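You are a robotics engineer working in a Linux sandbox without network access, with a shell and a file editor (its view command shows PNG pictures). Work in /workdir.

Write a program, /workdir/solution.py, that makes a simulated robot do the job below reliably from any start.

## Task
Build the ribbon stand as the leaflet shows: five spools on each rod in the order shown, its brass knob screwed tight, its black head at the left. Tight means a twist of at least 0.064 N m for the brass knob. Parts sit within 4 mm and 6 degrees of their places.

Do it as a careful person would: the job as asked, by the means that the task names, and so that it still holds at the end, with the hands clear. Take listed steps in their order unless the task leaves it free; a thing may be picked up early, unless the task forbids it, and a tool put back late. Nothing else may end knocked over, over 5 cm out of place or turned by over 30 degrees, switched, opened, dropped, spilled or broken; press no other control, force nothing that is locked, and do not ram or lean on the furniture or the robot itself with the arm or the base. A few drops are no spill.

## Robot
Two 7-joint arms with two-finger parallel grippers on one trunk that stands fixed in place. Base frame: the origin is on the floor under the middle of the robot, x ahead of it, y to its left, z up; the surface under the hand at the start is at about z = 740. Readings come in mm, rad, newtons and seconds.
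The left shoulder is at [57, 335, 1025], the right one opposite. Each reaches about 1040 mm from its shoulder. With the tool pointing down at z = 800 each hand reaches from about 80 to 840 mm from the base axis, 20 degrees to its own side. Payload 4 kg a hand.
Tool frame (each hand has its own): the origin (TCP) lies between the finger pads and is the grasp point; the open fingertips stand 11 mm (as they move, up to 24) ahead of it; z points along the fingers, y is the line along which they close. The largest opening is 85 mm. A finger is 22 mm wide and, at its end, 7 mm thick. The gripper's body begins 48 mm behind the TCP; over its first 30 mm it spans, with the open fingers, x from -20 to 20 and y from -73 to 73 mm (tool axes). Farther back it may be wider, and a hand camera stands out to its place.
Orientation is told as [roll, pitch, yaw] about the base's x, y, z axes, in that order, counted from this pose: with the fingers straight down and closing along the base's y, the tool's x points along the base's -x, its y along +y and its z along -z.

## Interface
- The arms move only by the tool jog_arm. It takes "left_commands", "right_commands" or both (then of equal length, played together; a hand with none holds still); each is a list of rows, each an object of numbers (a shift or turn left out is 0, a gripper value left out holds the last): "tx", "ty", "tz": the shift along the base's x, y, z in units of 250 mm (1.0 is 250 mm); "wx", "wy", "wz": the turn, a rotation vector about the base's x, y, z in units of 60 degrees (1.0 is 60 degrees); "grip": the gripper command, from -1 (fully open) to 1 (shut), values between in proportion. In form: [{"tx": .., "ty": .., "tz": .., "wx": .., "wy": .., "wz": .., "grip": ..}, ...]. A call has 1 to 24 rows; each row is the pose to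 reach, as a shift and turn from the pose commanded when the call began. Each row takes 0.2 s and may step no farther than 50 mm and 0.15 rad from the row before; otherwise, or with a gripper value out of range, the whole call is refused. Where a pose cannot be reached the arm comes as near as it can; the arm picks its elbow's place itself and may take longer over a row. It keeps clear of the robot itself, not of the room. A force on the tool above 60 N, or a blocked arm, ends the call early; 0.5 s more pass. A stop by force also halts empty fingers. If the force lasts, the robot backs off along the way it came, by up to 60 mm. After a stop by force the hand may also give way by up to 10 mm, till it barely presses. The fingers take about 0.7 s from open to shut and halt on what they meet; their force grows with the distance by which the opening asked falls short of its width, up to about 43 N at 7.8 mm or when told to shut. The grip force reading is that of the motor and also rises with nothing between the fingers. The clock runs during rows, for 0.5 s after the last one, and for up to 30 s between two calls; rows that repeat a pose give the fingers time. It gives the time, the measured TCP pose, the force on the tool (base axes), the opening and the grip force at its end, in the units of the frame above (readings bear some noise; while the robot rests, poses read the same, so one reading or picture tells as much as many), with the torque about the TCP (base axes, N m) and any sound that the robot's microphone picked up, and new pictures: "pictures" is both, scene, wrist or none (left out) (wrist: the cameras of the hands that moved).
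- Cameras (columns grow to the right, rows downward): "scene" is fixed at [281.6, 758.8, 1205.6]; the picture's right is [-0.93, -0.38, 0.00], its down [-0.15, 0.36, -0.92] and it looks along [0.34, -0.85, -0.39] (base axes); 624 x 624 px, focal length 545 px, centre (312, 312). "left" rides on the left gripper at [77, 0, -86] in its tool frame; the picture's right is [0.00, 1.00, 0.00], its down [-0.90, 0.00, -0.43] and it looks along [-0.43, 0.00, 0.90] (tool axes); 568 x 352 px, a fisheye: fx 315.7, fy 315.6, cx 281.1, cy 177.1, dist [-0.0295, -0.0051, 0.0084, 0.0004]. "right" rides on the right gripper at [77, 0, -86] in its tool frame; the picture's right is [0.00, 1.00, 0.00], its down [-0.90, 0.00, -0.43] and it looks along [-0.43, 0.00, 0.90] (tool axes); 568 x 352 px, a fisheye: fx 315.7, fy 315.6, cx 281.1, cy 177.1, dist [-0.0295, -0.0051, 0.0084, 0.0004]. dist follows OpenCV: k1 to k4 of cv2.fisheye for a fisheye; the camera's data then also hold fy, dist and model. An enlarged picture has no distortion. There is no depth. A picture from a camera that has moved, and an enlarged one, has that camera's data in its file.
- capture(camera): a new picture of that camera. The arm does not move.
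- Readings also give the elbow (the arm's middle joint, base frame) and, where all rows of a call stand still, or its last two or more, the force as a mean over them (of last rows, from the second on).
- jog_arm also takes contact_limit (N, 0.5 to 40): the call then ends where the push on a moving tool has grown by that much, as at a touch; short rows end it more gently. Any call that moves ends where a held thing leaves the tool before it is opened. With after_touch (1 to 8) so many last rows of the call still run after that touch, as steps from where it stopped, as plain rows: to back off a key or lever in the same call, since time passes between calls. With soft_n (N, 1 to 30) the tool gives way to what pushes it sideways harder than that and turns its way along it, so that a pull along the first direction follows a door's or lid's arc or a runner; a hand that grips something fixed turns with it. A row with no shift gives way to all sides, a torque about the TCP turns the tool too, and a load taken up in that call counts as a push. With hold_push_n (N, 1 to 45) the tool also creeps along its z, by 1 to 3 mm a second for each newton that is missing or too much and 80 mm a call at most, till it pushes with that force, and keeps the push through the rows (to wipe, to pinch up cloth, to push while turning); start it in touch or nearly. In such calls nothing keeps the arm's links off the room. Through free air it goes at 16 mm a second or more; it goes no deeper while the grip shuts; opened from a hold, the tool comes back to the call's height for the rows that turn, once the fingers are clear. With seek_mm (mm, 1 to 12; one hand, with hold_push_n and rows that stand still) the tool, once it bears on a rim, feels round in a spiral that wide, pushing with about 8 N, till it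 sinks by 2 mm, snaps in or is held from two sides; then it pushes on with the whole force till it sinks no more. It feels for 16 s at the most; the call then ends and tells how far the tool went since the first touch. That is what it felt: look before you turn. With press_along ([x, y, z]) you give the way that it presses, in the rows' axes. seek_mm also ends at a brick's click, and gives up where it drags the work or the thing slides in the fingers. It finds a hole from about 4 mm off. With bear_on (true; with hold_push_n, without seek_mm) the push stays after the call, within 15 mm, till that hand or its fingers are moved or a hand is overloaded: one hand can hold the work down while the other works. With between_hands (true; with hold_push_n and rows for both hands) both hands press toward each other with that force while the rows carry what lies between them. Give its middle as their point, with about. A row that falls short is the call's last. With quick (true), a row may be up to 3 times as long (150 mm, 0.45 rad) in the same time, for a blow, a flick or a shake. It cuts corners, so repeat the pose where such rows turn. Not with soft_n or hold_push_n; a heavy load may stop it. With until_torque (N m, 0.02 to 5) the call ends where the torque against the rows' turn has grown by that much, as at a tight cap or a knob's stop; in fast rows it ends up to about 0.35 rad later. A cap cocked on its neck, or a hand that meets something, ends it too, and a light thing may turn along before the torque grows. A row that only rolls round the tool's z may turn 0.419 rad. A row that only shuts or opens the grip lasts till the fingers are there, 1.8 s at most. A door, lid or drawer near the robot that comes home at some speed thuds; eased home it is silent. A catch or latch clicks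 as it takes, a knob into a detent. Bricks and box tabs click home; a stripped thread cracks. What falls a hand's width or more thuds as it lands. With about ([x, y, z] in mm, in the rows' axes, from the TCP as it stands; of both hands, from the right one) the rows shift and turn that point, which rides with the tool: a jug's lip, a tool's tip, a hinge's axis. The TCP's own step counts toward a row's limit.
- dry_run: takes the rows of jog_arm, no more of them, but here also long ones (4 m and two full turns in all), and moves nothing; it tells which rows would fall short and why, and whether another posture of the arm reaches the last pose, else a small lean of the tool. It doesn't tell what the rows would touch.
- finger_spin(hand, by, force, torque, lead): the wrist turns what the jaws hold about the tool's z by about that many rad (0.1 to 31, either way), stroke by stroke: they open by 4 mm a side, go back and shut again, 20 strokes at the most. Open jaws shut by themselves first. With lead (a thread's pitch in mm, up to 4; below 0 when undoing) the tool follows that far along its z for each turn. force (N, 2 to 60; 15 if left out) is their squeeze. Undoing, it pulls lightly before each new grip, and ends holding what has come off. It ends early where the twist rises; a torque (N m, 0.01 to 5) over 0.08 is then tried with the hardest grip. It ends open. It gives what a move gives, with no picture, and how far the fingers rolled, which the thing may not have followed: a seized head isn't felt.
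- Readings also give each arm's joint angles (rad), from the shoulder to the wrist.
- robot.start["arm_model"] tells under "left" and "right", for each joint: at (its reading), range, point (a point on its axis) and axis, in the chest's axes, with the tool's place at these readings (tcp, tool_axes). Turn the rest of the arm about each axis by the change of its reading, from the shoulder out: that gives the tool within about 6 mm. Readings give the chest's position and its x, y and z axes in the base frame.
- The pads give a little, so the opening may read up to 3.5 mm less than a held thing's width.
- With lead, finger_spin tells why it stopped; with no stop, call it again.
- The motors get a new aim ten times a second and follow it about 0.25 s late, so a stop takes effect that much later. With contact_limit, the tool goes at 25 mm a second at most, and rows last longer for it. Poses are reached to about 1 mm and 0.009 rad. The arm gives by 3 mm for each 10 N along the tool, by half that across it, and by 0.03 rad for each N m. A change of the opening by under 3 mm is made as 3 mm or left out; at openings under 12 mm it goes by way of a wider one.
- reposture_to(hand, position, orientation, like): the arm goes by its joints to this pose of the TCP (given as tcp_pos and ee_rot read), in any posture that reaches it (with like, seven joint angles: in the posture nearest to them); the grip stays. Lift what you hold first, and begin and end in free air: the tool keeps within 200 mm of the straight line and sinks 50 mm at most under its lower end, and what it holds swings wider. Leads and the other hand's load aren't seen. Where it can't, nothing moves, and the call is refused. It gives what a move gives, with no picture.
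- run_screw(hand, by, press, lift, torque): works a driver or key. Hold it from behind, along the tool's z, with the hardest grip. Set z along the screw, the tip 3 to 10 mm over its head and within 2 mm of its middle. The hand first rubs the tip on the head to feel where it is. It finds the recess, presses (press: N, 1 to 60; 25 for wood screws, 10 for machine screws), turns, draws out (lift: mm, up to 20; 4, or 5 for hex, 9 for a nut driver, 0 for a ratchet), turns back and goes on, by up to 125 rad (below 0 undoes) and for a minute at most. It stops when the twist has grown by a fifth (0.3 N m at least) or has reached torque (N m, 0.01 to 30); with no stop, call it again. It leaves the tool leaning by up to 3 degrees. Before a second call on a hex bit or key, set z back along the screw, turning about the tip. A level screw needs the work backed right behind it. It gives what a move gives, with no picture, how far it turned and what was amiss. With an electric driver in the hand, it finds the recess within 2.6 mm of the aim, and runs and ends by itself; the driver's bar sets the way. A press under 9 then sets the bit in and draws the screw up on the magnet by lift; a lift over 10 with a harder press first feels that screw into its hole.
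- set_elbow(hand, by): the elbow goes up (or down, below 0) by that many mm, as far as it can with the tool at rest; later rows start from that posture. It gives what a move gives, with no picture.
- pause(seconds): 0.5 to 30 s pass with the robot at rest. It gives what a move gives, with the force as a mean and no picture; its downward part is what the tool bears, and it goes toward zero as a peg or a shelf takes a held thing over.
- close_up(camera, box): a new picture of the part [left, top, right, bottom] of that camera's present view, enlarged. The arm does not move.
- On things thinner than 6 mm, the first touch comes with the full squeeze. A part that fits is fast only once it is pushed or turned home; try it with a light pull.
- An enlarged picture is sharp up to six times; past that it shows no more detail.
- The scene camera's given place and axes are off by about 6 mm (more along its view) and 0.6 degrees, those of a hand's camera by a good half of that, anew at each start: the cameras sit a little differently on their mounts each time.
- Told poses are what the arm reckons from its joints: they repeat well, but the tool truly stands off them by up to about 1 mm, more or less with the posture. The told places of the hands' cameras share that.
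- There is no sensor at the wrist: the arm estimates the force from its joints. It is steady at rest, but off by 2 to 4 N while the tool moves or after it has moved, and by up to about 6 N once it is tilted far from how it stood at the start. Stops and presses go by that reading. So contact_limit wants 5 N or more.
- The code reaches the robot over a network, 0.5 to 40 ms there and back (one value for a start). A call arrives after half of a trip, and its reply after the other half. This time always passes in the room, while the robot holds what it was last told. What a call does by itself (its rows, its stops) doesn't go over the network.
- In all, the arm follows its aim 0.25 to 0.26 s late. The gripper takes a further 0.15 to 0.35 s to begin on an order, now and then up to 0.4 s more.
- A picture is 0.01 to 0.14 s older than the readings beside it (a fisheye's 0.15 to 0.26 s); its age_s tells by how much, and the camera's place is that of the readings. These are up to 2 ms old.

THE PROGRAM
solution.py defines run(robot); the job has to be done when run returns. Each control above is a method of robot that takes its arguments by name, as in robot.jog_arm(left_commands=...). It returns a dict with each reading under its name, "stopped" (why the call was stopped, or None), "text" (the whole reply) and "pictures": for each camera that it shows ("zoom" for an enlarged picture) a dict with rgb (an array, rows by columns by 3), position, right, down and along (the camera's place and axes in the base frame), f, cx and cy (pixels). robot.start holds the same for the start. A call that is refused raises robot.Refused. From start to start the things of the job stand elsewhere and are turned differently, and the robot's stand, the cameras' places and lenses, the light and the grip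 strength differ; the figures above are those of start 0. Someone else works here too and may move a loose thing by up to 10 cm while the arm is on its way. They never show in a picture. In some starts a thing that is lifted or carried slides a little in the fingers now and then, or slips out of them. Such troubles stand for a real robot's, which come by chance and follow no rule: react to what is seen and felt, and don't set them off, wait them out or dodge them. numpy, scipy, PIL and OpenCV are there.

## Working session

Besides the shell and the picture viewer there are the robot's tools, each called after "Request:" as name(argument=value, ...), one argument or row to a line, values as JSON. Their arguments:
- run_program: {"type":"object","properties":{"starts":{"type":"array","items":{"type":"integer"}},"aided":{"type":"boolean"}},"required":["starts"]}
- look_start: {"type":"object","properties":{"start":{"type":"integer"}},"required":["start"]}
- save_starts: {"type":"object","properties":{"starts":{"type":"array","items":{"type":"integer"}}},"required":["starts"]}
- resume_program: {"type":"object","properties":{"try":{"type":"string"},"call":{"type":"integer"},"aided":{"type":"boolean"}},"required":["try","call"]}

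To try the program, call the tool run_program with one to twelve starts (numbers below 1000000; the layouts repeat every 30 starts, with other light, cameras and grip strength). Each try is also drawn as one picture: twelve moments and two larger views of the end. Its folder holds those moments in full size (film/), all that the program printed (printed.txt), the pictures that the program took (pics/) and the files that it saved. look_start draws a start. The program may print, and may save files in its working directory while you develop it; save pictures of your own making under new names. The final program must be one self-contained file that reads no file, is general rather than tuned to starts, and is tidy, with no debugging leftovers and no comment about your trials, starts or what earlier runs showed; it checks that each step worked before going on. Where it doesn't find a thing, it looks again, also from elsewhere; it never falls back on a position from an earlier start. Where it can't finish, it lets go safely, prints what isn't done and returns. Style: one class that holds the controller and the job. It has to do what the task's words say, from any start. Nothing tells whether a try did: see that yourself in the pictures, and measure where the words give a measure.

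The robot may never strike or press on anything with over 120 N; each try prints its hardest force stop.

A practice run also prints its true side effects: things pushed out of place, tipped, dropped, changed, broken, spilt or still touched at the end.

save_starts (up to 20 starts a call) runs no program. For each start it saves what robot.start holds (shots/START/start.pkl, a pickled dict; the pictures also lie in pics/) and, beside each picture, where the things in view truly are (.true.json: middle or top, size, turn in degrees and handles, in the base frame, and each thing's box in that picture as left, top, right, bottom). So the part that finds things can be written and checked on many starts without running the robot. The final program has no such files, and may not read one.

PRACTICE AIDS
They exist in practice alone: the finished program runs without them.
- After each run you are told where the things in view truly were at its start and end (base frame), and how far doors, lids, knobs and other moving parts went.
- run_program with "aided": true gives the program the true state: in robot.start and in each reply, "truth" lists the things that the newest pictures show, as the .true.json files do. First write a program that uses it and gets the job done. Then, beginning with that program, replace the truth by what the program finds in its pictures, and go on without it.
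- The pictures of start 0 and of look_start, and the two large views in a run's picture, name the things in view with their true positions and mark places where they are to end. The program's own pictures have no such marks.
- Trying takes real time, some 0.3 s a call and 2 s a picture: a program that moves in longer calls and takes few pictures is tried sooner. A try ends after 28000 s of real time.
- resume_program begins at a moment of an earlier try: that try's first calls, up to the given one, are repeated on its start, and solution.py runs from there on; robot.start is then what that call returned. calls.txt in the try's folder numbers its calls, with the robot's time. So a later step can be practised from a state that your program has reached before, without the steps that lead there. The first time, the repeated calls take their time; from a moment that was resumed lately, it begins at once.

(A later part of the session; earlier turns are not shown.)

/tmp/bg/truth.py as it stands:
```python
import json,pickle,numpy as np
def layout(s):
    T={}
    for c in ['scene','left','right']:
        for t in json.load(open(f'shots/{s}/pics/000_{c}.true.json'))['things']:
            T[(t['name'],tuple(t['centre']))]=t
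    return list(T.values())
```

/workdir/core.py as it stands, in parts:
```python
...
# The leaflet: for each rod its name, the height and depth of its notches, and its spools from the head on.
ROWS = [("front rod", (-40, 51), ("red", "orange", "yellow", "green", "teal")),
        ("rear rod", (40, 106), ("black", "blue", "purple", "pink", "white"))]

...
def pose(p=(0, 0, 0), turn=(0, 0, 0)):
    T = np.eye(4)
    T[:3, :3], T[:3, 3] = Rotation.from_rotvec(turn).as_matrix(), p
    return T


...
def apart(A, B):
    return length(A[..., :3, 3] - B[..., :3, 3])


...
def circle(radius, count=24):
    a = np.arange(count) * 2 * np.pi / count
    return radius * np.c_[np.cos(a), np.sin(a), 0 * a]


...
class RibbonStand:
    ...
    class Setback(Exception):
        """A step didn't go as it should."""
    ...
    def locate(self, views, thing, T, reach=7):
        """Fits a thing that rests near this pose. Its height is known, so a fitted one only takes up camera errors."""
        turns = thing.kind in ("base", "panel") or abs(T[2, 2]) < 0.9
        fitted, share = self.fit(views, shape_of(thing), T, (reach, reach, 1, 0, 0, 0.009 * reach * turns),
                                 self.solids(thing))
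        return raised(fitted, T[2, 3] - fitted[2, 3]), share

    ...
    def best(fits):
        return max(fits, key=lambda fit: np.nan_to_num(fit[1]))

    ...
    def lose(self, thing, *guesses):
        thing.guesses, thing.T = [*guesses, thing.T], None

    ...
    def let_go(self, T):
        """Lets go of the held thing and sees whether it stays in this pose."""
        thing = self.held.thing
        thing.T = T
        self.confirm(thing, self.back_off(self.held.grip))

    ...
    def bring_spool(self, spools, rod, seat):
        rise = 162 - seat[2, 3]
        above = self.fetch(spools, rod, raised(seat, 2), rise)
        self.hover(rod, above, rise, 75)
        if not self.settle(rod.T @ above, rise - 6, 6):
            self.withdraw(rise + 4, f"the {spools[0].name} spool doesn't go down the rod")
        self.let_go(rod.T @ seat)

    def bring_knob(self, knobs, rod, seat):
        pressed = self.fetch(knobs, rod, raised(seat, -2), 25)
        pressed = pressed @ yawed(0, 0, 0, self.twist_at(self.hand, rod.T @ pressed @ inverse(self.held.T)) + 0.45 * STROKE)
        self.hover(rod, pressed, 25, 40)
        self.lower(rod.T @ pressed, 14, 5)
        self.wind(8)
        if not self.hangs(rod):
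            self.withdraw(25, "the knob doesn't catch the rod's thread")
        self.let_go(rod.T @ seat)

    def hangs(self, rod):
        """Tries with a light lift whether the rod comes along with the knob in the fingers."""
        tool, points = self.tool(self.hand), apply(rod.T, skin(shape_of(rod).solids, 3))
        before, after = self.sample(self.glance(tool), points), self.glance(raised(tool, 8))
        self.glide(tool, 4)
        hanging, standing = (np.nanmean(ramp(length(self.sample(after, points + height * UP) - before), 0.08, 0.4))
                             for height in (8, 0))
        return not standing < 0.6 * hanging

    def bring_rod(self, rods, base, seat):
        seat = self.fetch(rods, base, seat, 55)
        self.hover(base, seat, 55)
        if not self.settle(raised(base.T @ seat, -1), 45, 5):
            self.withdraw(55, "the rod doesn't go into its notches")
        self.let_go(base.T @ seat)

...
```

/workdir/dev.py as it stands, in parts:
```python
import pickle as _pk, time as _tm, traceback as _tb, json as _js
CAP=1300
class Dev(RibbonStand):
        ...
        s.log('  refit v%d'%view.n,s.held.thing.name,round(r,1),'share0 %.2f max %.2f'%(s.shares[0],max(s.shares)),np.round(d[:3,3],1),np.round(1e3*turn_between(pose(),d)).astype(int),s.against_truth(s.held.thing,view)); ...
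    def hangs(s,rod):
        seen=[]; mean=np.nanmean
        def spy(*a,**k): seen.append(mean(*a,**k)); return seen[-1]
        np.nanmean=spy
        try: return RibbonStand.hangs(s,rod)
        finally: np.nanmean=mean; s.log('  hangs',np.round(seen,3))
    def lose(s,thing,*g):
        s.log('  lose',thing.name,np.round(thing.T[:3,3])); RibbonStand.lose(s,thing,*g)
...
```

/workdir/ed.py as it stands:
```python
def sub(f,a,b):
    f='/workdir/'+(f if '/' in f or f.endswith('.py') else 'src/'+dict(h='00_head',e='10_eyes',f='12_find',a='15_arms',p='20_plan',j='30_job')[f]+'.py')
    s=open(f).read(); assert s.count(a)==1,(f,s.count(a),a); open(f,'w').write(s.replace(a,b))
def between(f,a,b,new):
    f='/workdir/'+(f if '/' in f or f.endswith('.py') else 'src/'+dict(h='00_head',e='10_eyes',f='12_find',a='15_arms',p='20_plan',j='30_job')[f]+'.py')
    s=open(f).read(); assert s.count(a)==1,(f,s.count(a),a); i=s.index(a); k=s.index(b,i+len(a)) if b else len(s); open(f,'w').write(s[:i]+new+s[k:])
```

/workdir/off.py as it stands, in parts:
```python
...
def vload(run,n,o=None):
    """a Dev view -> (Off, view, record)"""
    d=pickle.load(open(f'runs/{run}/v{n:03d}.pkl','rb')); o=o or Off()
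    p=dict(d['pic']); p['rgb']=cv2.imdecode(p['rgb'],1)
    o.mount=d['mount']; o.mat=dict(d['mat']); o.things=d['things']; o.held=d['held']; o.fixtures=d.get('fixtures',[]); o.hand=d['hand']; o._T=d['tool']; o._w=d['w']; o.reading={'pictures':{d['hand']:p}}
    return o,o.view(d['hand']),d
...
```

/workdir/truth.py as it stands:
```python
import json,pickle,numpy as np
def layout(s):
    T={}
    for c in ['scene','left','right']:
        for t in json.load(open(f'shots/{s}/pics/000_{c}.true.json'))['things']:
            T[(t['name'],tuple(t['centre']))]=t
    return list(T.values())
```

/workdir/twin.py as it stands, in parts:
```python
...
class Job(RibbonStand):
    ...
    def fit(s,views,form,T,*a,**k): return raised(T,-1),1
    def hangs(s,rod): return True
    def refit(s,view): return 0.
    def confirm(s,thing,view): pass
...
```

```bash
cd /workdir && cat t24.py t14.py t15.py lg.py st.py e13.py; ls runs | tail -60
```

```text
from off import *
import sys
ims=[]
for a in sys.argv[1:]:
    run,n,name=a.split(':'); o,v,d=vload(run,int(n))
    t=[t for t in o.things if name in t.name][0]; T=t.T if t.T is not None else t.guesses[-1]
    U,sh=o.locate([v],t,T); print(a,sh,(U-T)[:3,3])
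    ims.append(draw(o,v,[(shape_of(t),U,o.solids(t))],scale=1.5))
cv2.imwrite('v/a.png',np.vstack([np.hstack(ims[k:k+2]+[0*ims[0]]*(2-len(ims[k:k+2]))) for k in range(0,len(ims),2)]))
from off import *
import sys
ims=[]
for a in sys.argv[1:]:
    run,n=a.split(':'); o,v,d=vload(run,int(n))
    items=[(shape_of(t),t.T,o.solids(t)) for t in o.things if t.T is not None and t.kind!='groove' and ((o.held and t is o.held.thing) or (not o.held and length((t.T-v.tool)[:2,3])<120))]
    ims.append(draw(o,v,items,scale=1.5))
    print(a,[(t['name'],t['centre'],t['yaw'],t.get('tilt')) for t in d['truth'] or [] if length(np.array(t['centre'])-v.tool[:3,3])<110])
cv2.imwrite('v/a.png',np.vstack([np.hstack(ims[k:k+2]+[0*ims[0]]*(2-len(ims[k:k+2]))) for k in range(0,len(ims),2)]))
from off import *
import sys
ims=[]
for a in sys.argv[1:]:
    run,ns=a.split(':')
    for n in ns.split(','):
        o,v,d=vload(run,int(n)); im=draw(o,v,[],scale=1); cv2.putText(im,run[4:]+':'+n,(5,20),0,.6,(0,0,255),2); ims.append(im)
cv2.imwrite('v/a.png',np.vstack([np.hstack(ims[k:k+3]+[0*ims[0]]*(3-len(ims[k:k+3]))) for k in range(0,len(ims),3)]))
import sys,re
r,a,b=sys.argv[1],int(sys.argv[2]),int(sys.argv[3]); mode=sys.argv[4] if len(sys.argv)>4 else ''
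for l in open(f'/workdir/runs/{r}/log.txt'):
    m=re.match(r' *(\d+) +[\d.]+ (.*)',l)
    if not m or not a<=int(m.group(1))<=b: continue
    t=m.group(2); mv=t.startswith('    ')
    if mv and 's' in mode and t.strip().count(' ')<60 and not re.search('[a-z]{5}',t): continue
    if mv and 'q' not in mode: t=re.sub(r'q \[[^]]*\] ez \d+ ','',t)
    print(m.group(1),re.sub(r' +',' ',t).replace('[ ','[')[:230])
import re,sys,glob,collections,numpy as np
D=collections.defaultdict(list)
for f in sorted(sum([glob.glob(f'/workdir/runs/{r}_*/log.txt') for r in sys.argv[1:]],[])):
    last=''
    for l in open(f):
        m=re.search(r'> (\w+)',l)
        if m: last=m.group(1)
        m=re.search(r'confirm v(\d+) (.*) \+(\d) share0 ([\d.]+) max ([\d.]+)',l)
        if m:
            n=m.group(2); n='rod' if 'rod' in n else n if n in('base','panel','knob','white') else 'spool'
            D['confirm',n,m.group(3) if n=='base' or int(m.group(3)) in (0,6) else 'x',last in('lower','wind')].append((float(m.group(5)),f.split('/')[3][4:]+':'+m.group(1)))
        m=re.search(r'refit v(\d+) (.*) (\S+) share0 ([\d.]+) max ([\d.]+)',l)
        if m:
            n=m.group(2); n='rod' if 'rod' in n else n if n in('base','panel','knob','white') else 'spool'
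            D['refit',n].append((float(m.group(5)),f.split('/')[3][4:]+':'+m.group(1)))
for k in sorted(D,key=str):
    v=sorted(D[k]); print(k,len(v),'med',v[len(v)//2][0],' '.join('%.2f(%s)'%(a,b[5:]) for a,b in v[:4]))
def run(robot):
    s=Dev(robot); rng=np.random.default_rng(int(abs(robot.start['truth'][0]['centre'][1])))
    def drop(thing,T):
        s.travel(T@inverse(s.held.T)); g=s.held.grip; s.held=None; s.set_opening(g.opening); s.glide(drawn_back(s.tool(s.hand),30))
        s.lose(thing); r=robot.capture(camera='scene')
        key=dict(panel='panel',knob='knob').get(thing.kind,thing.name+' ribbon')
        ts=[t for t in r['truth'] if key in t['name']]; t=min(ts,key=lambda t:length(t['centre'][:2]-T[:2,3]))
        V=s.look_at(T[:3,3] if length(t['centre'][:2]-T[:2,3])<120 else np.array(t['centre']))
        line='%s from %s -> %s tilt %s views %s'%(thing.name,np.round(T[:3,3]),t['centre'],t.get('tilt'),[v.n for v in V]); s.log('DROP',line); print(line)
        s.things=[x for x in s.things if x is not thing]+[part('groove','groove',pose((*t['centre'][:2],TABLE+10)))]
    try:
        s.look_round(); base=s.base
        for k,name in enumerate(('white','black','red','yellow')):
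            th=s.known(name)[0]; goal=raised(th.T,27)@pose(turn=(0,np.pi/2,0))@pose(-11*UP)
            if k<3:
                plans=[p for p in (s.plan([th],pose((*th.T[:2,3],TABLE+30))@yawed(0,0,0,a)@pose(turn=(0,np.pi/2,0))@pose(-11*UP),30) for a in rng.uniform(0,6.3,4)) if p]
                if not plans: continue
                p=min(plans,key=lambda p:p.cost); s.take(p); drop(th,p.goal)
            else:
                p=s.plan([th],raised(th.T,1),30); s.take(p); drop(th,raised(p.goal,160)@pose(turn=(0,0.2,0)))
        for k,th in enumerate(s.known('knob')):
            p=s.plan([th],raised(th.T,1),30); s.take(p); drop(th,raised(p.goal,(170,40)[k])@pose(turn=(0,(-0.3,-0.9)[k],0)))
        for k in range(2):
            seat=pose((67*(2*k-1),0,0)); s.fetch(s.known('panel'),base,seat,45); th=s.held.thing
            drop(th,raised(base.T@seat,50)@pose((6,0,0)) if k else raised(pose(0.5*((base.T@seat)[:3,3]-th.T[:3,3]))@th.T,40))
    except Exception as e:
        s.log(_tb.format_exc()); print('EXC',repr(e))
006_start3
007_start7
008_start7
009_start7
010_start7
011_start7
012_start7
013_start7
014_start7
015_start7
016_start7
017_start0
017_start1
017_start10
017_start13
017_start14
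017_start2
017_start3
017_start4
017_start5
017_start6
017_start8
017_start9
018_start0
018_start10
018_start12
018_start7
019_start14
019_start7
020_start1
020_start10
020_start12
020_start7
021_start13
021_start17
021_start18
022_start0
022_start2
022_start6
023_start10
024_start0
024_start12
024_start16
024_start7
025_start10
025_start13
025_start2
025_start4
026_start13
026_start16
026_start2
026_start9
027_start1
027_start12
027_start13
027_start16
027_start18
027_start3
027_start7
027_start9
```

```bash
cd /workdir && cp -r src src_v5 && cat > /tmp/e.py <<'EOF'
from ed import *
between('j','''        if not self.hangs(rod):''','''        self.let_go(rod.T @ seat)''','')
between('j','''    def hangs(self, rod):''','''    def bring_rod''','')
between('dev.py','''    def hangs(s,rod):''','''    def lose''','')
sub('twin.py','''    def hangs(s,rod): return True
''','')
sub('dev.py','CAP=1300','CAP=2400')
sub('h','(-40, 51)','(-40, 50.5)')
sub('h','(40, 106)','(40, 105)')
EOF
python3 /tmp/e.py 2>&1 | tail -3; PYTHONPATH=/workdir python3 /tmp/e.py; grep -n "hangs" -r src dev.py twin.py; python3 lg.py 027_start13 0 1000 s | grep -n -A70 "doesn't catch" | cut -c1-200 | head -120
```

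```text
181:289 SETBACK the knob doesn't catch the rod's thread
182-289 > mount_on rear rod knob . .
183-293  refit v68 knob 1.8 share0 0.75 max 0.89 [-1.3 0.2 1.2] [0 -58 0] TRUTH [1.1 -0.9 -2.1] yaw 107.3 -172.0 tilt 3.1 0
184-293  lose rear rod [633. 46. 740.]
185-293  confirm v68 rear rod +5 share0 0.07 max 0.12 
186-293 SETBACK the rear rod isn't where it was
187-293 > look_at .
188-298  l p [633 176 981] F [0.1, 0.3, -2.5] Tz 0.12 w 27.3 left hand out of reach, approached as far as the arm can: row 1
189-302 detect [('rear rod', None, None)]
190-302 detect [('rear rod', None, None)]
191-302 > set_down .
192-303  l n13 err [10. -3.3 94.1] [-16 -34 -6] p [541 181 902] F [-0.5, 0.5, 2.7] Tz -0.03 w 26.7 stops so far: 1, the hardest at 80 N | stopped in row 10 (left hand): the force on the tool passed it
193-303 SETBACK the left hand met something on its way
194-303 > look_at .
195-304  l n12 err [0.3 0.2 -1.9] [1 -5 0] p [610 176 949] F [0.3, 0.5, -2.4] Tz 0.03 w 26.7 stops so far: 1, the hardest at 80 N
196-305  l n7 err [-0.2 -0.1 0.5] [2 5 5] p [633 176 981] F [0.1, 0.4, -3.0] Tz 0.03 w 26.7 stops so far: 1, the hardest at 80 N
197-306  l n12 err [-0.5 0.6 -1.7] [-5 1 -9] p [477 142 978] F [0.2, -0.3, -3.4] Tz 0.12 w 26.7 stops so far: 1, the hardest at 80 N
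198-307  l n12 err [-0.3 -0.8 0.8] [-4 0 2] p [521 -20 982] F [-1.1, 0.8, -2.8] Tz -0.11 w 26.7 stops so far: 1, the hardest at 80 N
199-308  l n3 err [0.8 0. 0.2] [6 -2 1] p [522 -19 981] F [-0.9, 0.3, -2.6] Tz 0.0 w 26.7 stops so far: 1, the hardest at 80 N
200-309  l n14 err [-0.3 0.1 -0.4] [2 -1 2] p [616 56 980] F [-0.6, -0.9, -2.9] Tz 0.11 w 26.7 stops so far: 1, the hardest at 80 N
201-309 detect [('rear rod', None, None)]
202-309 detect [('rear rod', None, None)]
203-309 > set_down .
204-310  l n13 err [8.8 -2.1 95. ] [-3 -14 4] p [540 182 903] F [-0.7, -0.4, 1.4] Tz 0.14 w 26.7 stops so far: 2, the hardest at 86 N | stopped in row 10 (left hand): the force on the tool passed its 
205-310 SETBACK the left hand met something on its way
206-310 > look_at .
207-311  l n12 err [1.2 -0.6 -0.7] [-1 -3 -1] p [608 175 950] F [1.2, 0.4, -3.3] Tz 0.05 w 26.7 stops so far: 2, the hardest at 86 N
208-312  l p [608 175 949] F [0.9, 0.8, -2.7] Tz -0.07 w 26.7 left hand out of reach, approached as far as the arm can: row 1 | stops so far: 2, the hardest at 86 N
209-313  l n7 err [-0.7 -0.1 -0.2] [-2 2 -1] p [633 176 981] F [1.3, 0.5, -2.0] Tz -0.01 w 26.7 stops so far: 2, the hardest at 86 N
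210-314  l n12 err [-0.2 -0.4 0.2] [-3 -2 1] p [477 142 980] F [-0.4, 0.3, -2.8] Tz 0.14 w 26.7 stops so far: 2, the hardest at 86 N
211-315  l n12 err [0.8 0.4 0.5] [-3 -1 1] p [522 -19 981] F [-1.1, 1.1, -3.0] Tz -0.24 w 26.7 stops so far: 2, the hardest at 86 N
212-316  l p [522 -18 981] F [-0.7, 1.3, -2.4] Tz -0.17 w 26.7 left hand out of reach, approached as far as the arm can: row 1 | stops so far: 2, the hardest at 86 N
213-317  l n3 err [-0.3 0.2 0.2] [-2 1 -1] p [521 -19 981] F [-0.6, 1.3, -2.2] Tz -0.13 w 26.7 stops so far: 2, the hardest at 86 N
214-318  l n14 err [0.2 -0.1 0.2] [2 -7 1] p [616 56 981] F [-0.6, -0.6, -3.6] Tz 0.13 w 26.7 stops so far: 2, the hardest at 86 N
215-318 detect [('rear rod', None, None)]
216-318 detect [('rear rod', None, None)]
217-318 > set_down .
218-319  l n13 err [10.9 -3.7 96. ] [-6 -18 -3] p [542 180 904] F [-0.4, 0.1, 3.5] Tz 0.01 w 26.7 stops so far: 3, the hardest at 91 N | stopped in row 10 (left hand): the force on the tool passed its
219-319 SETBACK the left hand met something on its way
220-319 > look_at .
221-320  l n12 err [1. -0.1 -1.9] [-2 -3 3] p [608 175 949] F [-0.3, 0.3, -1.9] Tz 0.11 w 26.7 stops so far: 3, the hardest at 91 N
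222-321  l n7 err [-0.2 0. -0.5] [-4 2 1] p [633 176 980] F [1.1, -0.2, -2.3] Tz -0.07 w 26.7 stops so far: 3, the hardest at 91 N
223-322  l p [633 176 981] F [1.3, -0.7, -2.8] Tz -0.03 w 26.7 left hand out of reach, approached as far as the arm can: row 1 | stops so far: 3, the hardest at 91 N
224-323  l n12 err [0.2 -0.5 0.6] [-1 2 -2] p [477 142 980] F [0.4, -1.3, -1.6] Tz 0.04 w 26.7 stops so far: 3, the hardest at 91 N
225-324  l n12 err [0.2 -0.1 -0.5] [2 3 1] p [521 -19 980] F [-1.0, 1.0, -2.3] Tz -0.01 w 26.7 stops so far: 3, the hardest at 91 N
226-325  l n3 err [-0.3 0.5 -0.3] [0 -3 -2] p [521 -19 981] F [-0.7, 0.4, -2.0] Tz -0.03 w 26.7 stops so far: 3, the hardest at 91 N
227-326  l n14 err [-0.1 -0.1 0. ] [1 -4 3] p [616 56 981] F [0.1, 0.5, -2.5] Tz 0.02 w 26.7 stops so far: 3, the hardest at 91 N
228-326 detect [('rear rod', None, None)]
229-326 detect [('rear rod', None, None)]
230-326 > set_down .
231-327  l n13 err [17.2 -5. 95. ] [-16 -35 -4] p [548 179 903] F [0.5, 0.1, 2.1] Tz 0.02 w 26.7 stops so far: 4, the hardest at 91 N | stopped in row 10 (left hand): the force on the tool passed its 
232-327 SETBACK the left hand met something on its way
233-327 > look_at .
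234-328  l n12 err [-0.1 -0.7 -1.6] [-1 -7 1] p [611 175 949] F [1.0, -0.2, -3.3] Tz 0.01 w 26.7 stops so far: 4, the hardest at 91 N
235-329  l n7 err [0.4 0. -0.5] [-4 5 -1] p [634 176 980] F [-0.1, 0.7, -2.3] Tz -0.01 w 26.7 stops so far: 4, the hardest at 91 N
236-330  l n12 err [-0. 0.4 0.1] [4 -2 -1] p [477 144 979] F [-0.1, 0.5, -2.8] Tz 0.01 w 26.7 stops so far: 4, the hardest at 91 N
237-331  l n12 err [0.3 -1. 0.4] [-4 2 -4] p [521 -20 981] F [0.6, 0.6, -3.2] Tz -0.11 w 26.7 stops so far: 4, the hardest at 91 N
238-332  l n3 err [-0.2 0.9 -0.1] [-2 -4 2] p [521 -18 981] F [0.5, 0.6, -2.8] Tz 0.01 w 26.7 stops so far: 4, the hardest at 91 N
239-333  l n14 err [0.5 -0.2 0.4] [3 2 0] p [617 56 981] F [0.6, 0.5, -4.0] Tz -0.03 w 26.7 stops so far: 4, the hardest at 91 N
240-333 detect [('rear rod', None, None)]
241-333 detect [('rear rod', None, None)]
242-333 > set_down .
243-334  l n13 err [28.7 -10.2 96.9] [-21 -82 -3] p [560 174 905] F [2.3, 0.0, 4.4] Tz 0.02 w 27.3 stops so far: 5, the hardest at 91 N | stopped in row 11 (left hand): the force on the tool passed it
244-334 SETBACK the left hand met something on its way
245-334 > look_at .
246-335  l n12 err [-2.9 1.1 -0.8] [19 5 -4] p [631 177 904] F [-0.4, 0.5, 5.0] Tz -0.11 w 27.3 stops so far: 5, the hardest at 91 N
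247-336  l p [631 177 905] F [-0.1, 0.1, 3.9] Tz -0.04 w 27.3 left hand out of reach, approached as far as the arm can: row 1 | stops so far: 5, the hardest at 91 N
248-337  l n5 err [0.3 -0.3 -4.3] [3 0 5] p [634 176 977] F [0.9, 0.1, -3.0] Tz -0.03 w 27.3 stops so far: 5, the hardest at 91 N
249-338  l n12 err [-0. -0.1 0.1] [-1 2 -4] p [477 142 976] F [1.0, 0.3, -1.5] Tz 0.03 w 27.3 stops so far: 5, the hardest at 91 N
250-339  l n12 err [-0. -0.9 0.1] [0 -2 -3] p [521 -20 977] F [0.1, 1.0, -2.8] Tz -0.08 w 27.3 stops so far: 5, the hardest at 91 N
251-340  l p [521 -19 977] F [0.2, 0.7, -2.0] Tz -0.1 w 27.3 left hand out of reach, approached as far as the arm can: row 1 | stops so far: 5, the hardest at 91 NTraceback (most recent call last):
  File "/tmp/e.py", line 2, in <module>
    between('j','''        if not self.hangs(rod):''','''        self.let_go(rod.T @ seat)''','')
    ~~~~~~~^^^^^^^^^^^^^^^^^^^^^^^^^^^^^^^^^^^^^^^^^^^^^^^^^^^^^^^^^^^^^^^^^^^^^^^^^^^^^^^^^^^^^^
  File "/workdir/ed.py", line 6, in between
    s=open(f).read(); assert s.count(a)==1,(f,s.count(a),a); i=s.index(a); k=s.index(b,i+len(a)) if b else len(s); open(f,'w').write(s[:i]+new+s[k:])
                             ^^^^^^^^^^^^^
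AssertionError: ('/workdir/src/30_job.py', 0, '        if not self.hangs(rod):')
```

```bash
cd /workdir && diff -r src src_v5; python3 t24.py 027_start18:88:rear; python3 lg.py 027_start18 0 1000 s | tail -40 | cut -c1-200
```

```text
diff -r src/00_head.py src_v5/00_head.py
29,30c29,30
< ROWS = [("front rod", (-40, 50.5), ("red", "orange", "yellow", "green", "teal")),
<         ("rear rod", (40, 105), ("black", "blue", "purple", "pink", "white"))]
---
> ROWS = [("front rod", (-40, 51), ("red", "orange", "yellow", "green", "teal")),
>         ("rear rod", (40, 106), ("black", "blue", "purple", "pink", "white"))]
diff -r src/30_job.py src_v5/30_job.py
291a292,293
>         if not self.hangs(rod):
>             self.withdraw(25, "the knob doesn't catch the rod's thread")
292a295,303
> 
>     def hangs(self, rod):
>         """Tries with a light lift whether the rod comes along with the knob in the fingers."""
>         tool, points = self.tool(self.hand), apply(rod.T, skin(shape_of(rod).solids, 3))
>         before, after = self.sample(self.glance(tool), points), self.glance(raised(tool, 8))
>         self.glide(tool, 4)
>         hanging, standing = (np.nanmean(ramp(length(self.sample(after, points + height * UP) - before), 0.08, 0.4))
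>                              for height in (8, 0))
>         return not standing < 0.6 * hanging
027_start18:88:rear 0.3333333333333333 [ 3.29 -0.46  0.  ]
328 < wind 16.2
330  confirm v77 rear rod +6 share0 0.80 max 0.80 [0.7 -0.4 0. ] TRUTH [-1.2 0.2 0. ] yaw -70.0 -146.0 tilt 0.0 0
332 > wind 15
334 < wind 13.9
336  confirm v78 rear rod +6 share0 0.75 max 0.75 [0.6 -0.4 0. ] TRUTH [-0.6 0.8 0. ] yaw -70.0 -147.0 tilt 0.0 0
338 > wind 15
340 < wind 15.2
342  confirm v79 rear rod +6 share0 0.75 max 0.75 [0.6 -0.5 0. ] TRUTH [-1.1 0.3 0. ] yaw -70.0 -149.0 tilt 0.0 0
344 > wind 15
346 < wind 12.2
348  confirm v80 rear rod +6 share0 0.80 max 0.80 [0.6 -0.5 0. ] TRUTH [-0.4 0.8 0. ] yaw -70.0 -151.0 tilt 0.0 0
350 > wind 15
352 < wind 14.9
354  confirm v81 rear rod +6 share0 0.82 max 0.82 [0.5 -0. 0. ] TRUTH [-0.9 0.7 0. ] yaw -70.0 -153.0 tilt 0.0 0
356 > wind 15
358 < wind 15.7
360  confirm v82 rear rod +6 share0 0.77 max 0.77 [2.3 -1.7 0. ] TRUTH [-0.6 0.1 0. ] yaw -70.0 11.0 tilt 0.0 0
362 > wind 15
364 < wind 13.8
365 > knob_height rear rod .
367  confirm v83 rear rod +6 share0 0.68 max 0.68 [1.6 -1. 0. ] TRUTH [-0.1 0. 0. ] yaw -70.0 72.0 tilt 0.0 0
368  fit v83 edges 256 share 0.87 d [0.2 0.3 -0.9] [0 0 0] z 143.1
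368 < knob_height 143.1
368 > mount_on base rear rod . .
368 > take rear rod left cost 0.54 tilt 70
370  confirm v85 rear rod +6 share0 0.76 max 0.76 [0.5 1.1 0. ] TRUTH [0.4 1.1 0. ] yaw -100.0 72.0 tilt 0.0 0
376  refit v86 rear rod 4.7 share0 0.48 max 0.84 [-4.4 -0.3 1.7] [0 0 -6] TRUTH [0.4 1.4 3. ] yaw -68.5 117.0 tilt 90.3 88
377  refit v87 rear rod 0.3 share0 0.80 max 0.80 [-0.2 -0.1 0.2] [0 4 5] TRUTH [-0.4 1.3 3.4] yaw -66.8 118.0 tilt 89.6 88
377  confirm v87 base +3 share0 0.77 max 0.77 [0.4 0.1 0. ] TRUTH [-0. 1.3 0. ] yaw 21.9 22.0 tilt 0.0 0
377 > lower . 45
380 < lower 0.7
382  lose rear rod [430. -108. 864.]
382  confirm v88 rear rod +6 share0 0.33 max 0.40 
382 SETBACK the rear rod isn't where it was
382 > look_at .
385 detect [('rear rod', [430, -109, 864], 0.0)]
385 detect []
385 > mount_on base rear rod . .
385 > release
387 END real 1691
```

View /workdir/v/a.png

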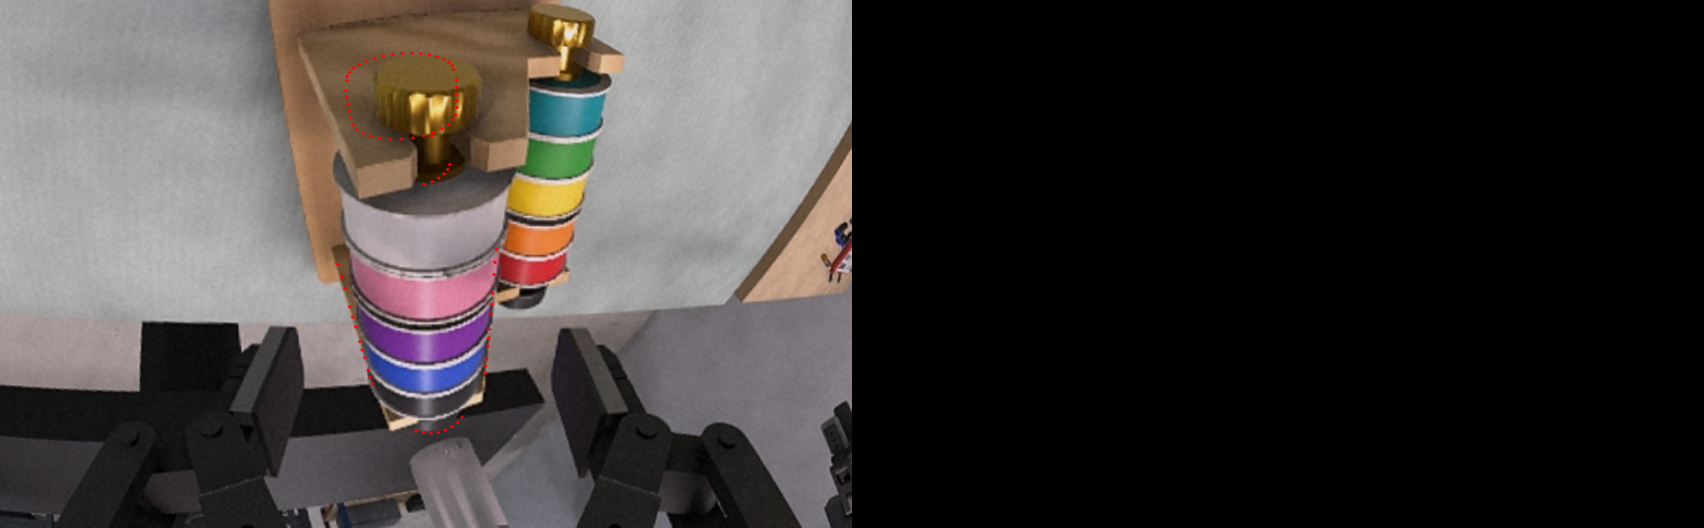

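```bash
cd /workdir && cat > /tmp/e.py <<'EOF'
from ed import *
between('j','''        T, share = self.locate([view], thing, thing.T)
        if not share > 0.7:''','''            self.lose(thing)
            raise self.Setback(f"the {thing.name} isn't where it was")''','''        T, share = self.locate([view], thing, thing.T)
        if not share > 0.7:
            starts = [(thing.T, 2)] + [(pose(p) @ thing.T, 7) for p in circle(12, 8)]
            T, share = self.best([(T, share)] + [self.locate([view], thing, *start) for start in starts])
        found_again = thing.guesses and apart(thing.guesses[-1], thing.T) < 4
        if not share > (0.35 if found_again else 0.55 if thing.kind in ("base", "panel") else 0.45):
''')
EOF
python3 /tmp/e.py; cat > t25.py <<'EOF'
from off import *
o,v,d=vload('027_start18',88)
t=[t for t in o.things if 'rear' in t.name][0]; T=t.T
for r in (1,2,3,4,7):
    U,sh=o.locate([v],t,T,r); print(r,sh,(U-T)[:3,3])
EOF
python3 t25.py; for f in runs/02[3-7]*/log.txt; do grep -H -B3 "slipped out" $f | grep -v "SETBACK" | cut -c1-230; done | sed -E 's/q \[[^]]*\] ez [0-9]+//' | head -60; grep -l "left the tool" runs/*/*.txt | head -30
```

```text
1 0.5975609756097561 [ 1.01 -0.08  0.  ]
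2 0.4578313253012048 [0.69 1.93 0.  ]
3 0.46987951807228917 [0.78 2.13 0.  ]
4 0.46987951807228917 [0.88 2.14 0.  ]
7 0.3333333333333333 [ 3.29 -0.46  0.  ]
runs/025_start2/log.txt-  95  265.8     l n1 err [-0.1  0.1  0.1] [1 0 2] p [766 275 854]  F [-5.9, 1.4, 0.4] Tz -0.31 w 9.3 
runs/025_start2/log.txt-  96  267.4     l n4 err [ 0.4 -0.4 -0.1] [-1  0 -2] p [766 274 898]  F [-5.4, 0.6, 0.9] Tz -0.06 w 0.0 stopped in row 4 (left hand): the held thing left the to
runs/025_start2/log.txt-  96  267.4   lose panel [753. 269. 762.]
--
runs/025_start2/log.txt-    RibbonStand.obey(s,wrapped,**kw)
runs/025_start2/log.txt-    ~~~~~~~~~~~~~~~~^^^^^^^^^^^^^^^^
runs/025_start2/log.txt-  File "solution.py", line 716, in obey
runs/025_start2/log.txt:    raise self.Setback(f"the {thing.name} slipped out of the fingers")
runs/025_start2/log.txt:<run_path>.RibbonStand.Setback: the panel slipped out of the fingers
runs/027_start12/log.txt- 295  704.2     r n4 err [-0.1 -0.5  0.4] [0 0 0] p [ 742 -304  810]  F [1.4, 0.1, -2.0] Tz -0.24 w 53.6 
runs/027_start12/log.txt- 296  706.2     r n12 err [ 6.610e+01 -1.206e+02  1.000e-01] [-179 -240 -584] p [ 713 -245  910]  F [1.4, -0.8, -1.9] Tz -0.13 w 0.0 heard: thud | stopped in r
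runs/027_start12/log.txt- 296  706.2   lose white [ 711. -247.  740.]
runs/027_start16/log.txt- 383  963.2     r n4 err [-0.7 -0.3 -0.1] [ 0  0 -1] p [417  96 875]  F [0.9, 3.4, -1.6] Tz 0.33 w 53.6 
runs/027_start16/log.txt- 384  964.5     r n12 err [-53.5  35.7   1.3] [ 307 -569  518] p [430  88 951]  F [2.2, 3.7, 1.9] Tz 0.39 w 37.5 stopped in row 5 (right hand): the held thing 
runs/027_start16/log.txt- 384  964.5   lose rear rod [415.  85. 740.]
runs/027_start3/log.txt-  88  208.7     r n1 err [-0.2  0.1  0.2] [0 0 0] p [ 765 -255  765]  F [-1.2, -0.8, -0.4] Tz 0.41 w 54.1 
runs/027_start3/log.txt-  89  210.1     r n4 err [ 0.7 -0.6  0.4] [ 1 -2 -7] p [ 766 -255  810]  F [1.0, 0.6, -2.0] Tz 0.0 w 36.5 stopped in row 4 (right hand): the held thing left the
runs/027_start3/log.txt-  89  210.1   lose red [ 768. -258.  740.]
runs/009_start7/printed.txt
runs/018_start12/log.txt
runs/025_start2/log.txt
runs/027_start12/log.txt
runs/027_start16/log.txt
runs/027_start3/log.txt
```

```bash
cd /workdir && sed -i 's/starts = \[(thing.T, 2)\]/starts = [(thing.T, 1)]/' src/30_job.py && grep -H DROP runs/025*/log.txt | sed 's/log.txt: *//; s/runs\///' | cut -c1-170; python3 t15.py 025_start10:24,27,30,33 025_start2:24,12 025_start13:24,9 026_start13:47
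```

```text
025_start10/17   59.6 DROP white from [ 747. -505.  770.] -> [744.0, -493.0, 767.0] tilt 90 views [9, 10, 11]
025_start10/28   90.9 DROP black from [ 572. -425.  770.] -> [574.0, -414.0, 767.0] tilt 90 views [13, 14, 15]
025_start10/40  123.0 DROP red from [ 679. -428.  770.] -> [669.0, -422.0, 767.0] tilt 90 views [17, 18, 19]
025_start10/52  154.7 DROP yellow from [ 492. -386.  901.] -> [492.0, -387.0, 751.0] tilt 0 views [21, 22]
025_start10/62  180.3 DROP knob from [459. 298. 911.] -> [434.0, 414.0, 754.0] tilt 82 views [24, 25]
025_start10/74  212.7 DROP knob from [577. 328. 781.] -> [434.0, 414.0, 754.0] tilt 82 views [27, 28]
025_start10/84  233.7 DROP panel from [583. -98. 823.] -> [751.0, -131.0, 804.0] tilt 90 views [30, 31, 32]
025_start10/95  262.3 DROP panel from [ 569. -127.  808.] -> [586.0, 2.0, 805.0] tilt 91 views [34, 35, 36]
025_start13/19   71.1 DROP white from [ 775. -459.  770.] -> [765.0, -461.0, 767.0] tilt 90 views [9, 10, 11]
025_start13/29   99.7 DROP black from [ 623. -351.  770.] -> [621.0, -361.0, 767.0] tilt 90 views [13, 14, 15]
025_start13/42  137.1 DROP red from [ 784. -337.  770.] -> [779.0, -347.0, 767.0] tilt 90 views [17, 18, 19]
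025_start13/53  164.0 DROP yellow from [ 478. -398.  901.] -> [478.0, -406.0, 751.0] tilt 0 views [21, 22]
025_start13/63  188.1 DROP knob from [530. 184. 911.] -> [418.0, 278.0, 754.0] tilt 180 views [24, 25]
025_start13/74  220.6 DROP knob from [558. 359. 781.] -> [418.0, 278.0, 754.0] tilt 180 views [27, 28]
025_start13/89  253.5 DROP panel from [687.  79. 822.] -> [672.0, 185.0, 815.0] tilt 0 views [30, 31, 32]
025_start2/16   59.8 DROP white from [ 869. -316.  770.] -> [860.0, -323.0, 766.0] tilt 90 views [9, 10]
025_start2/28   93.8 DROP black from [ 628. -263.  770.] -> [626.0, -251.0, 767.0] tilt 90 views [12, 13, 14]
025_start2/41  130.2 DROP red from [ 768. -268.  770.] -> [764.0, -277.0, 767.0] tilt 90 views [16, 17, 18]
025_start2/53  156.3 DROP yellow from [ 499. -233.  901.] -> [501.0, -239.0, 751.0] tilt 0 views [20, 21, 22]
025_start2/64  184.1 DROP knob from [604. 184. 911.] -> [471.0, 260.0, 754.0] tilt 180 views [24, 25, 26]
025_start2/77  220.6 DROP knob from [581. 320. 781.] -> [471.0, 260.0, 754.0] tilt 180 views [28, 29, 30]
025_start2/92  257.4 DROP panel from [726. 151. 823.] -> [752.0, 270.0, 815.0] tilt 0 views [32, 33, 34]
025_start4/17   59.5 DROP white from [ 677. -430.  770.] -> [678.0, -418.0, 767.0] tilt 90 views [9, 10, 11]
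025_start4/31   98.5 DROP black from [ 525. -252.  770.] -> [533.0, -261.0, 767.0] tilt 90 views [13, 14, 15]
025_start4/41  126.9 DROP red from [ 674. -321.  770.] -> [680.0, -309.0, 767.0] tilt 90 views [17, 18, 19]
025_start4/53  153.7 DROP yellow from [ 403. -237.  901.] -> [406.0, -252.0, 751.0] tilt 0 views [21, 22, 23]
025_start4/64  180.8 DROP knob from [523. 291. 911.] -> [451.0, 375.0, 754.0] tilt 0 views [25, 26]
```

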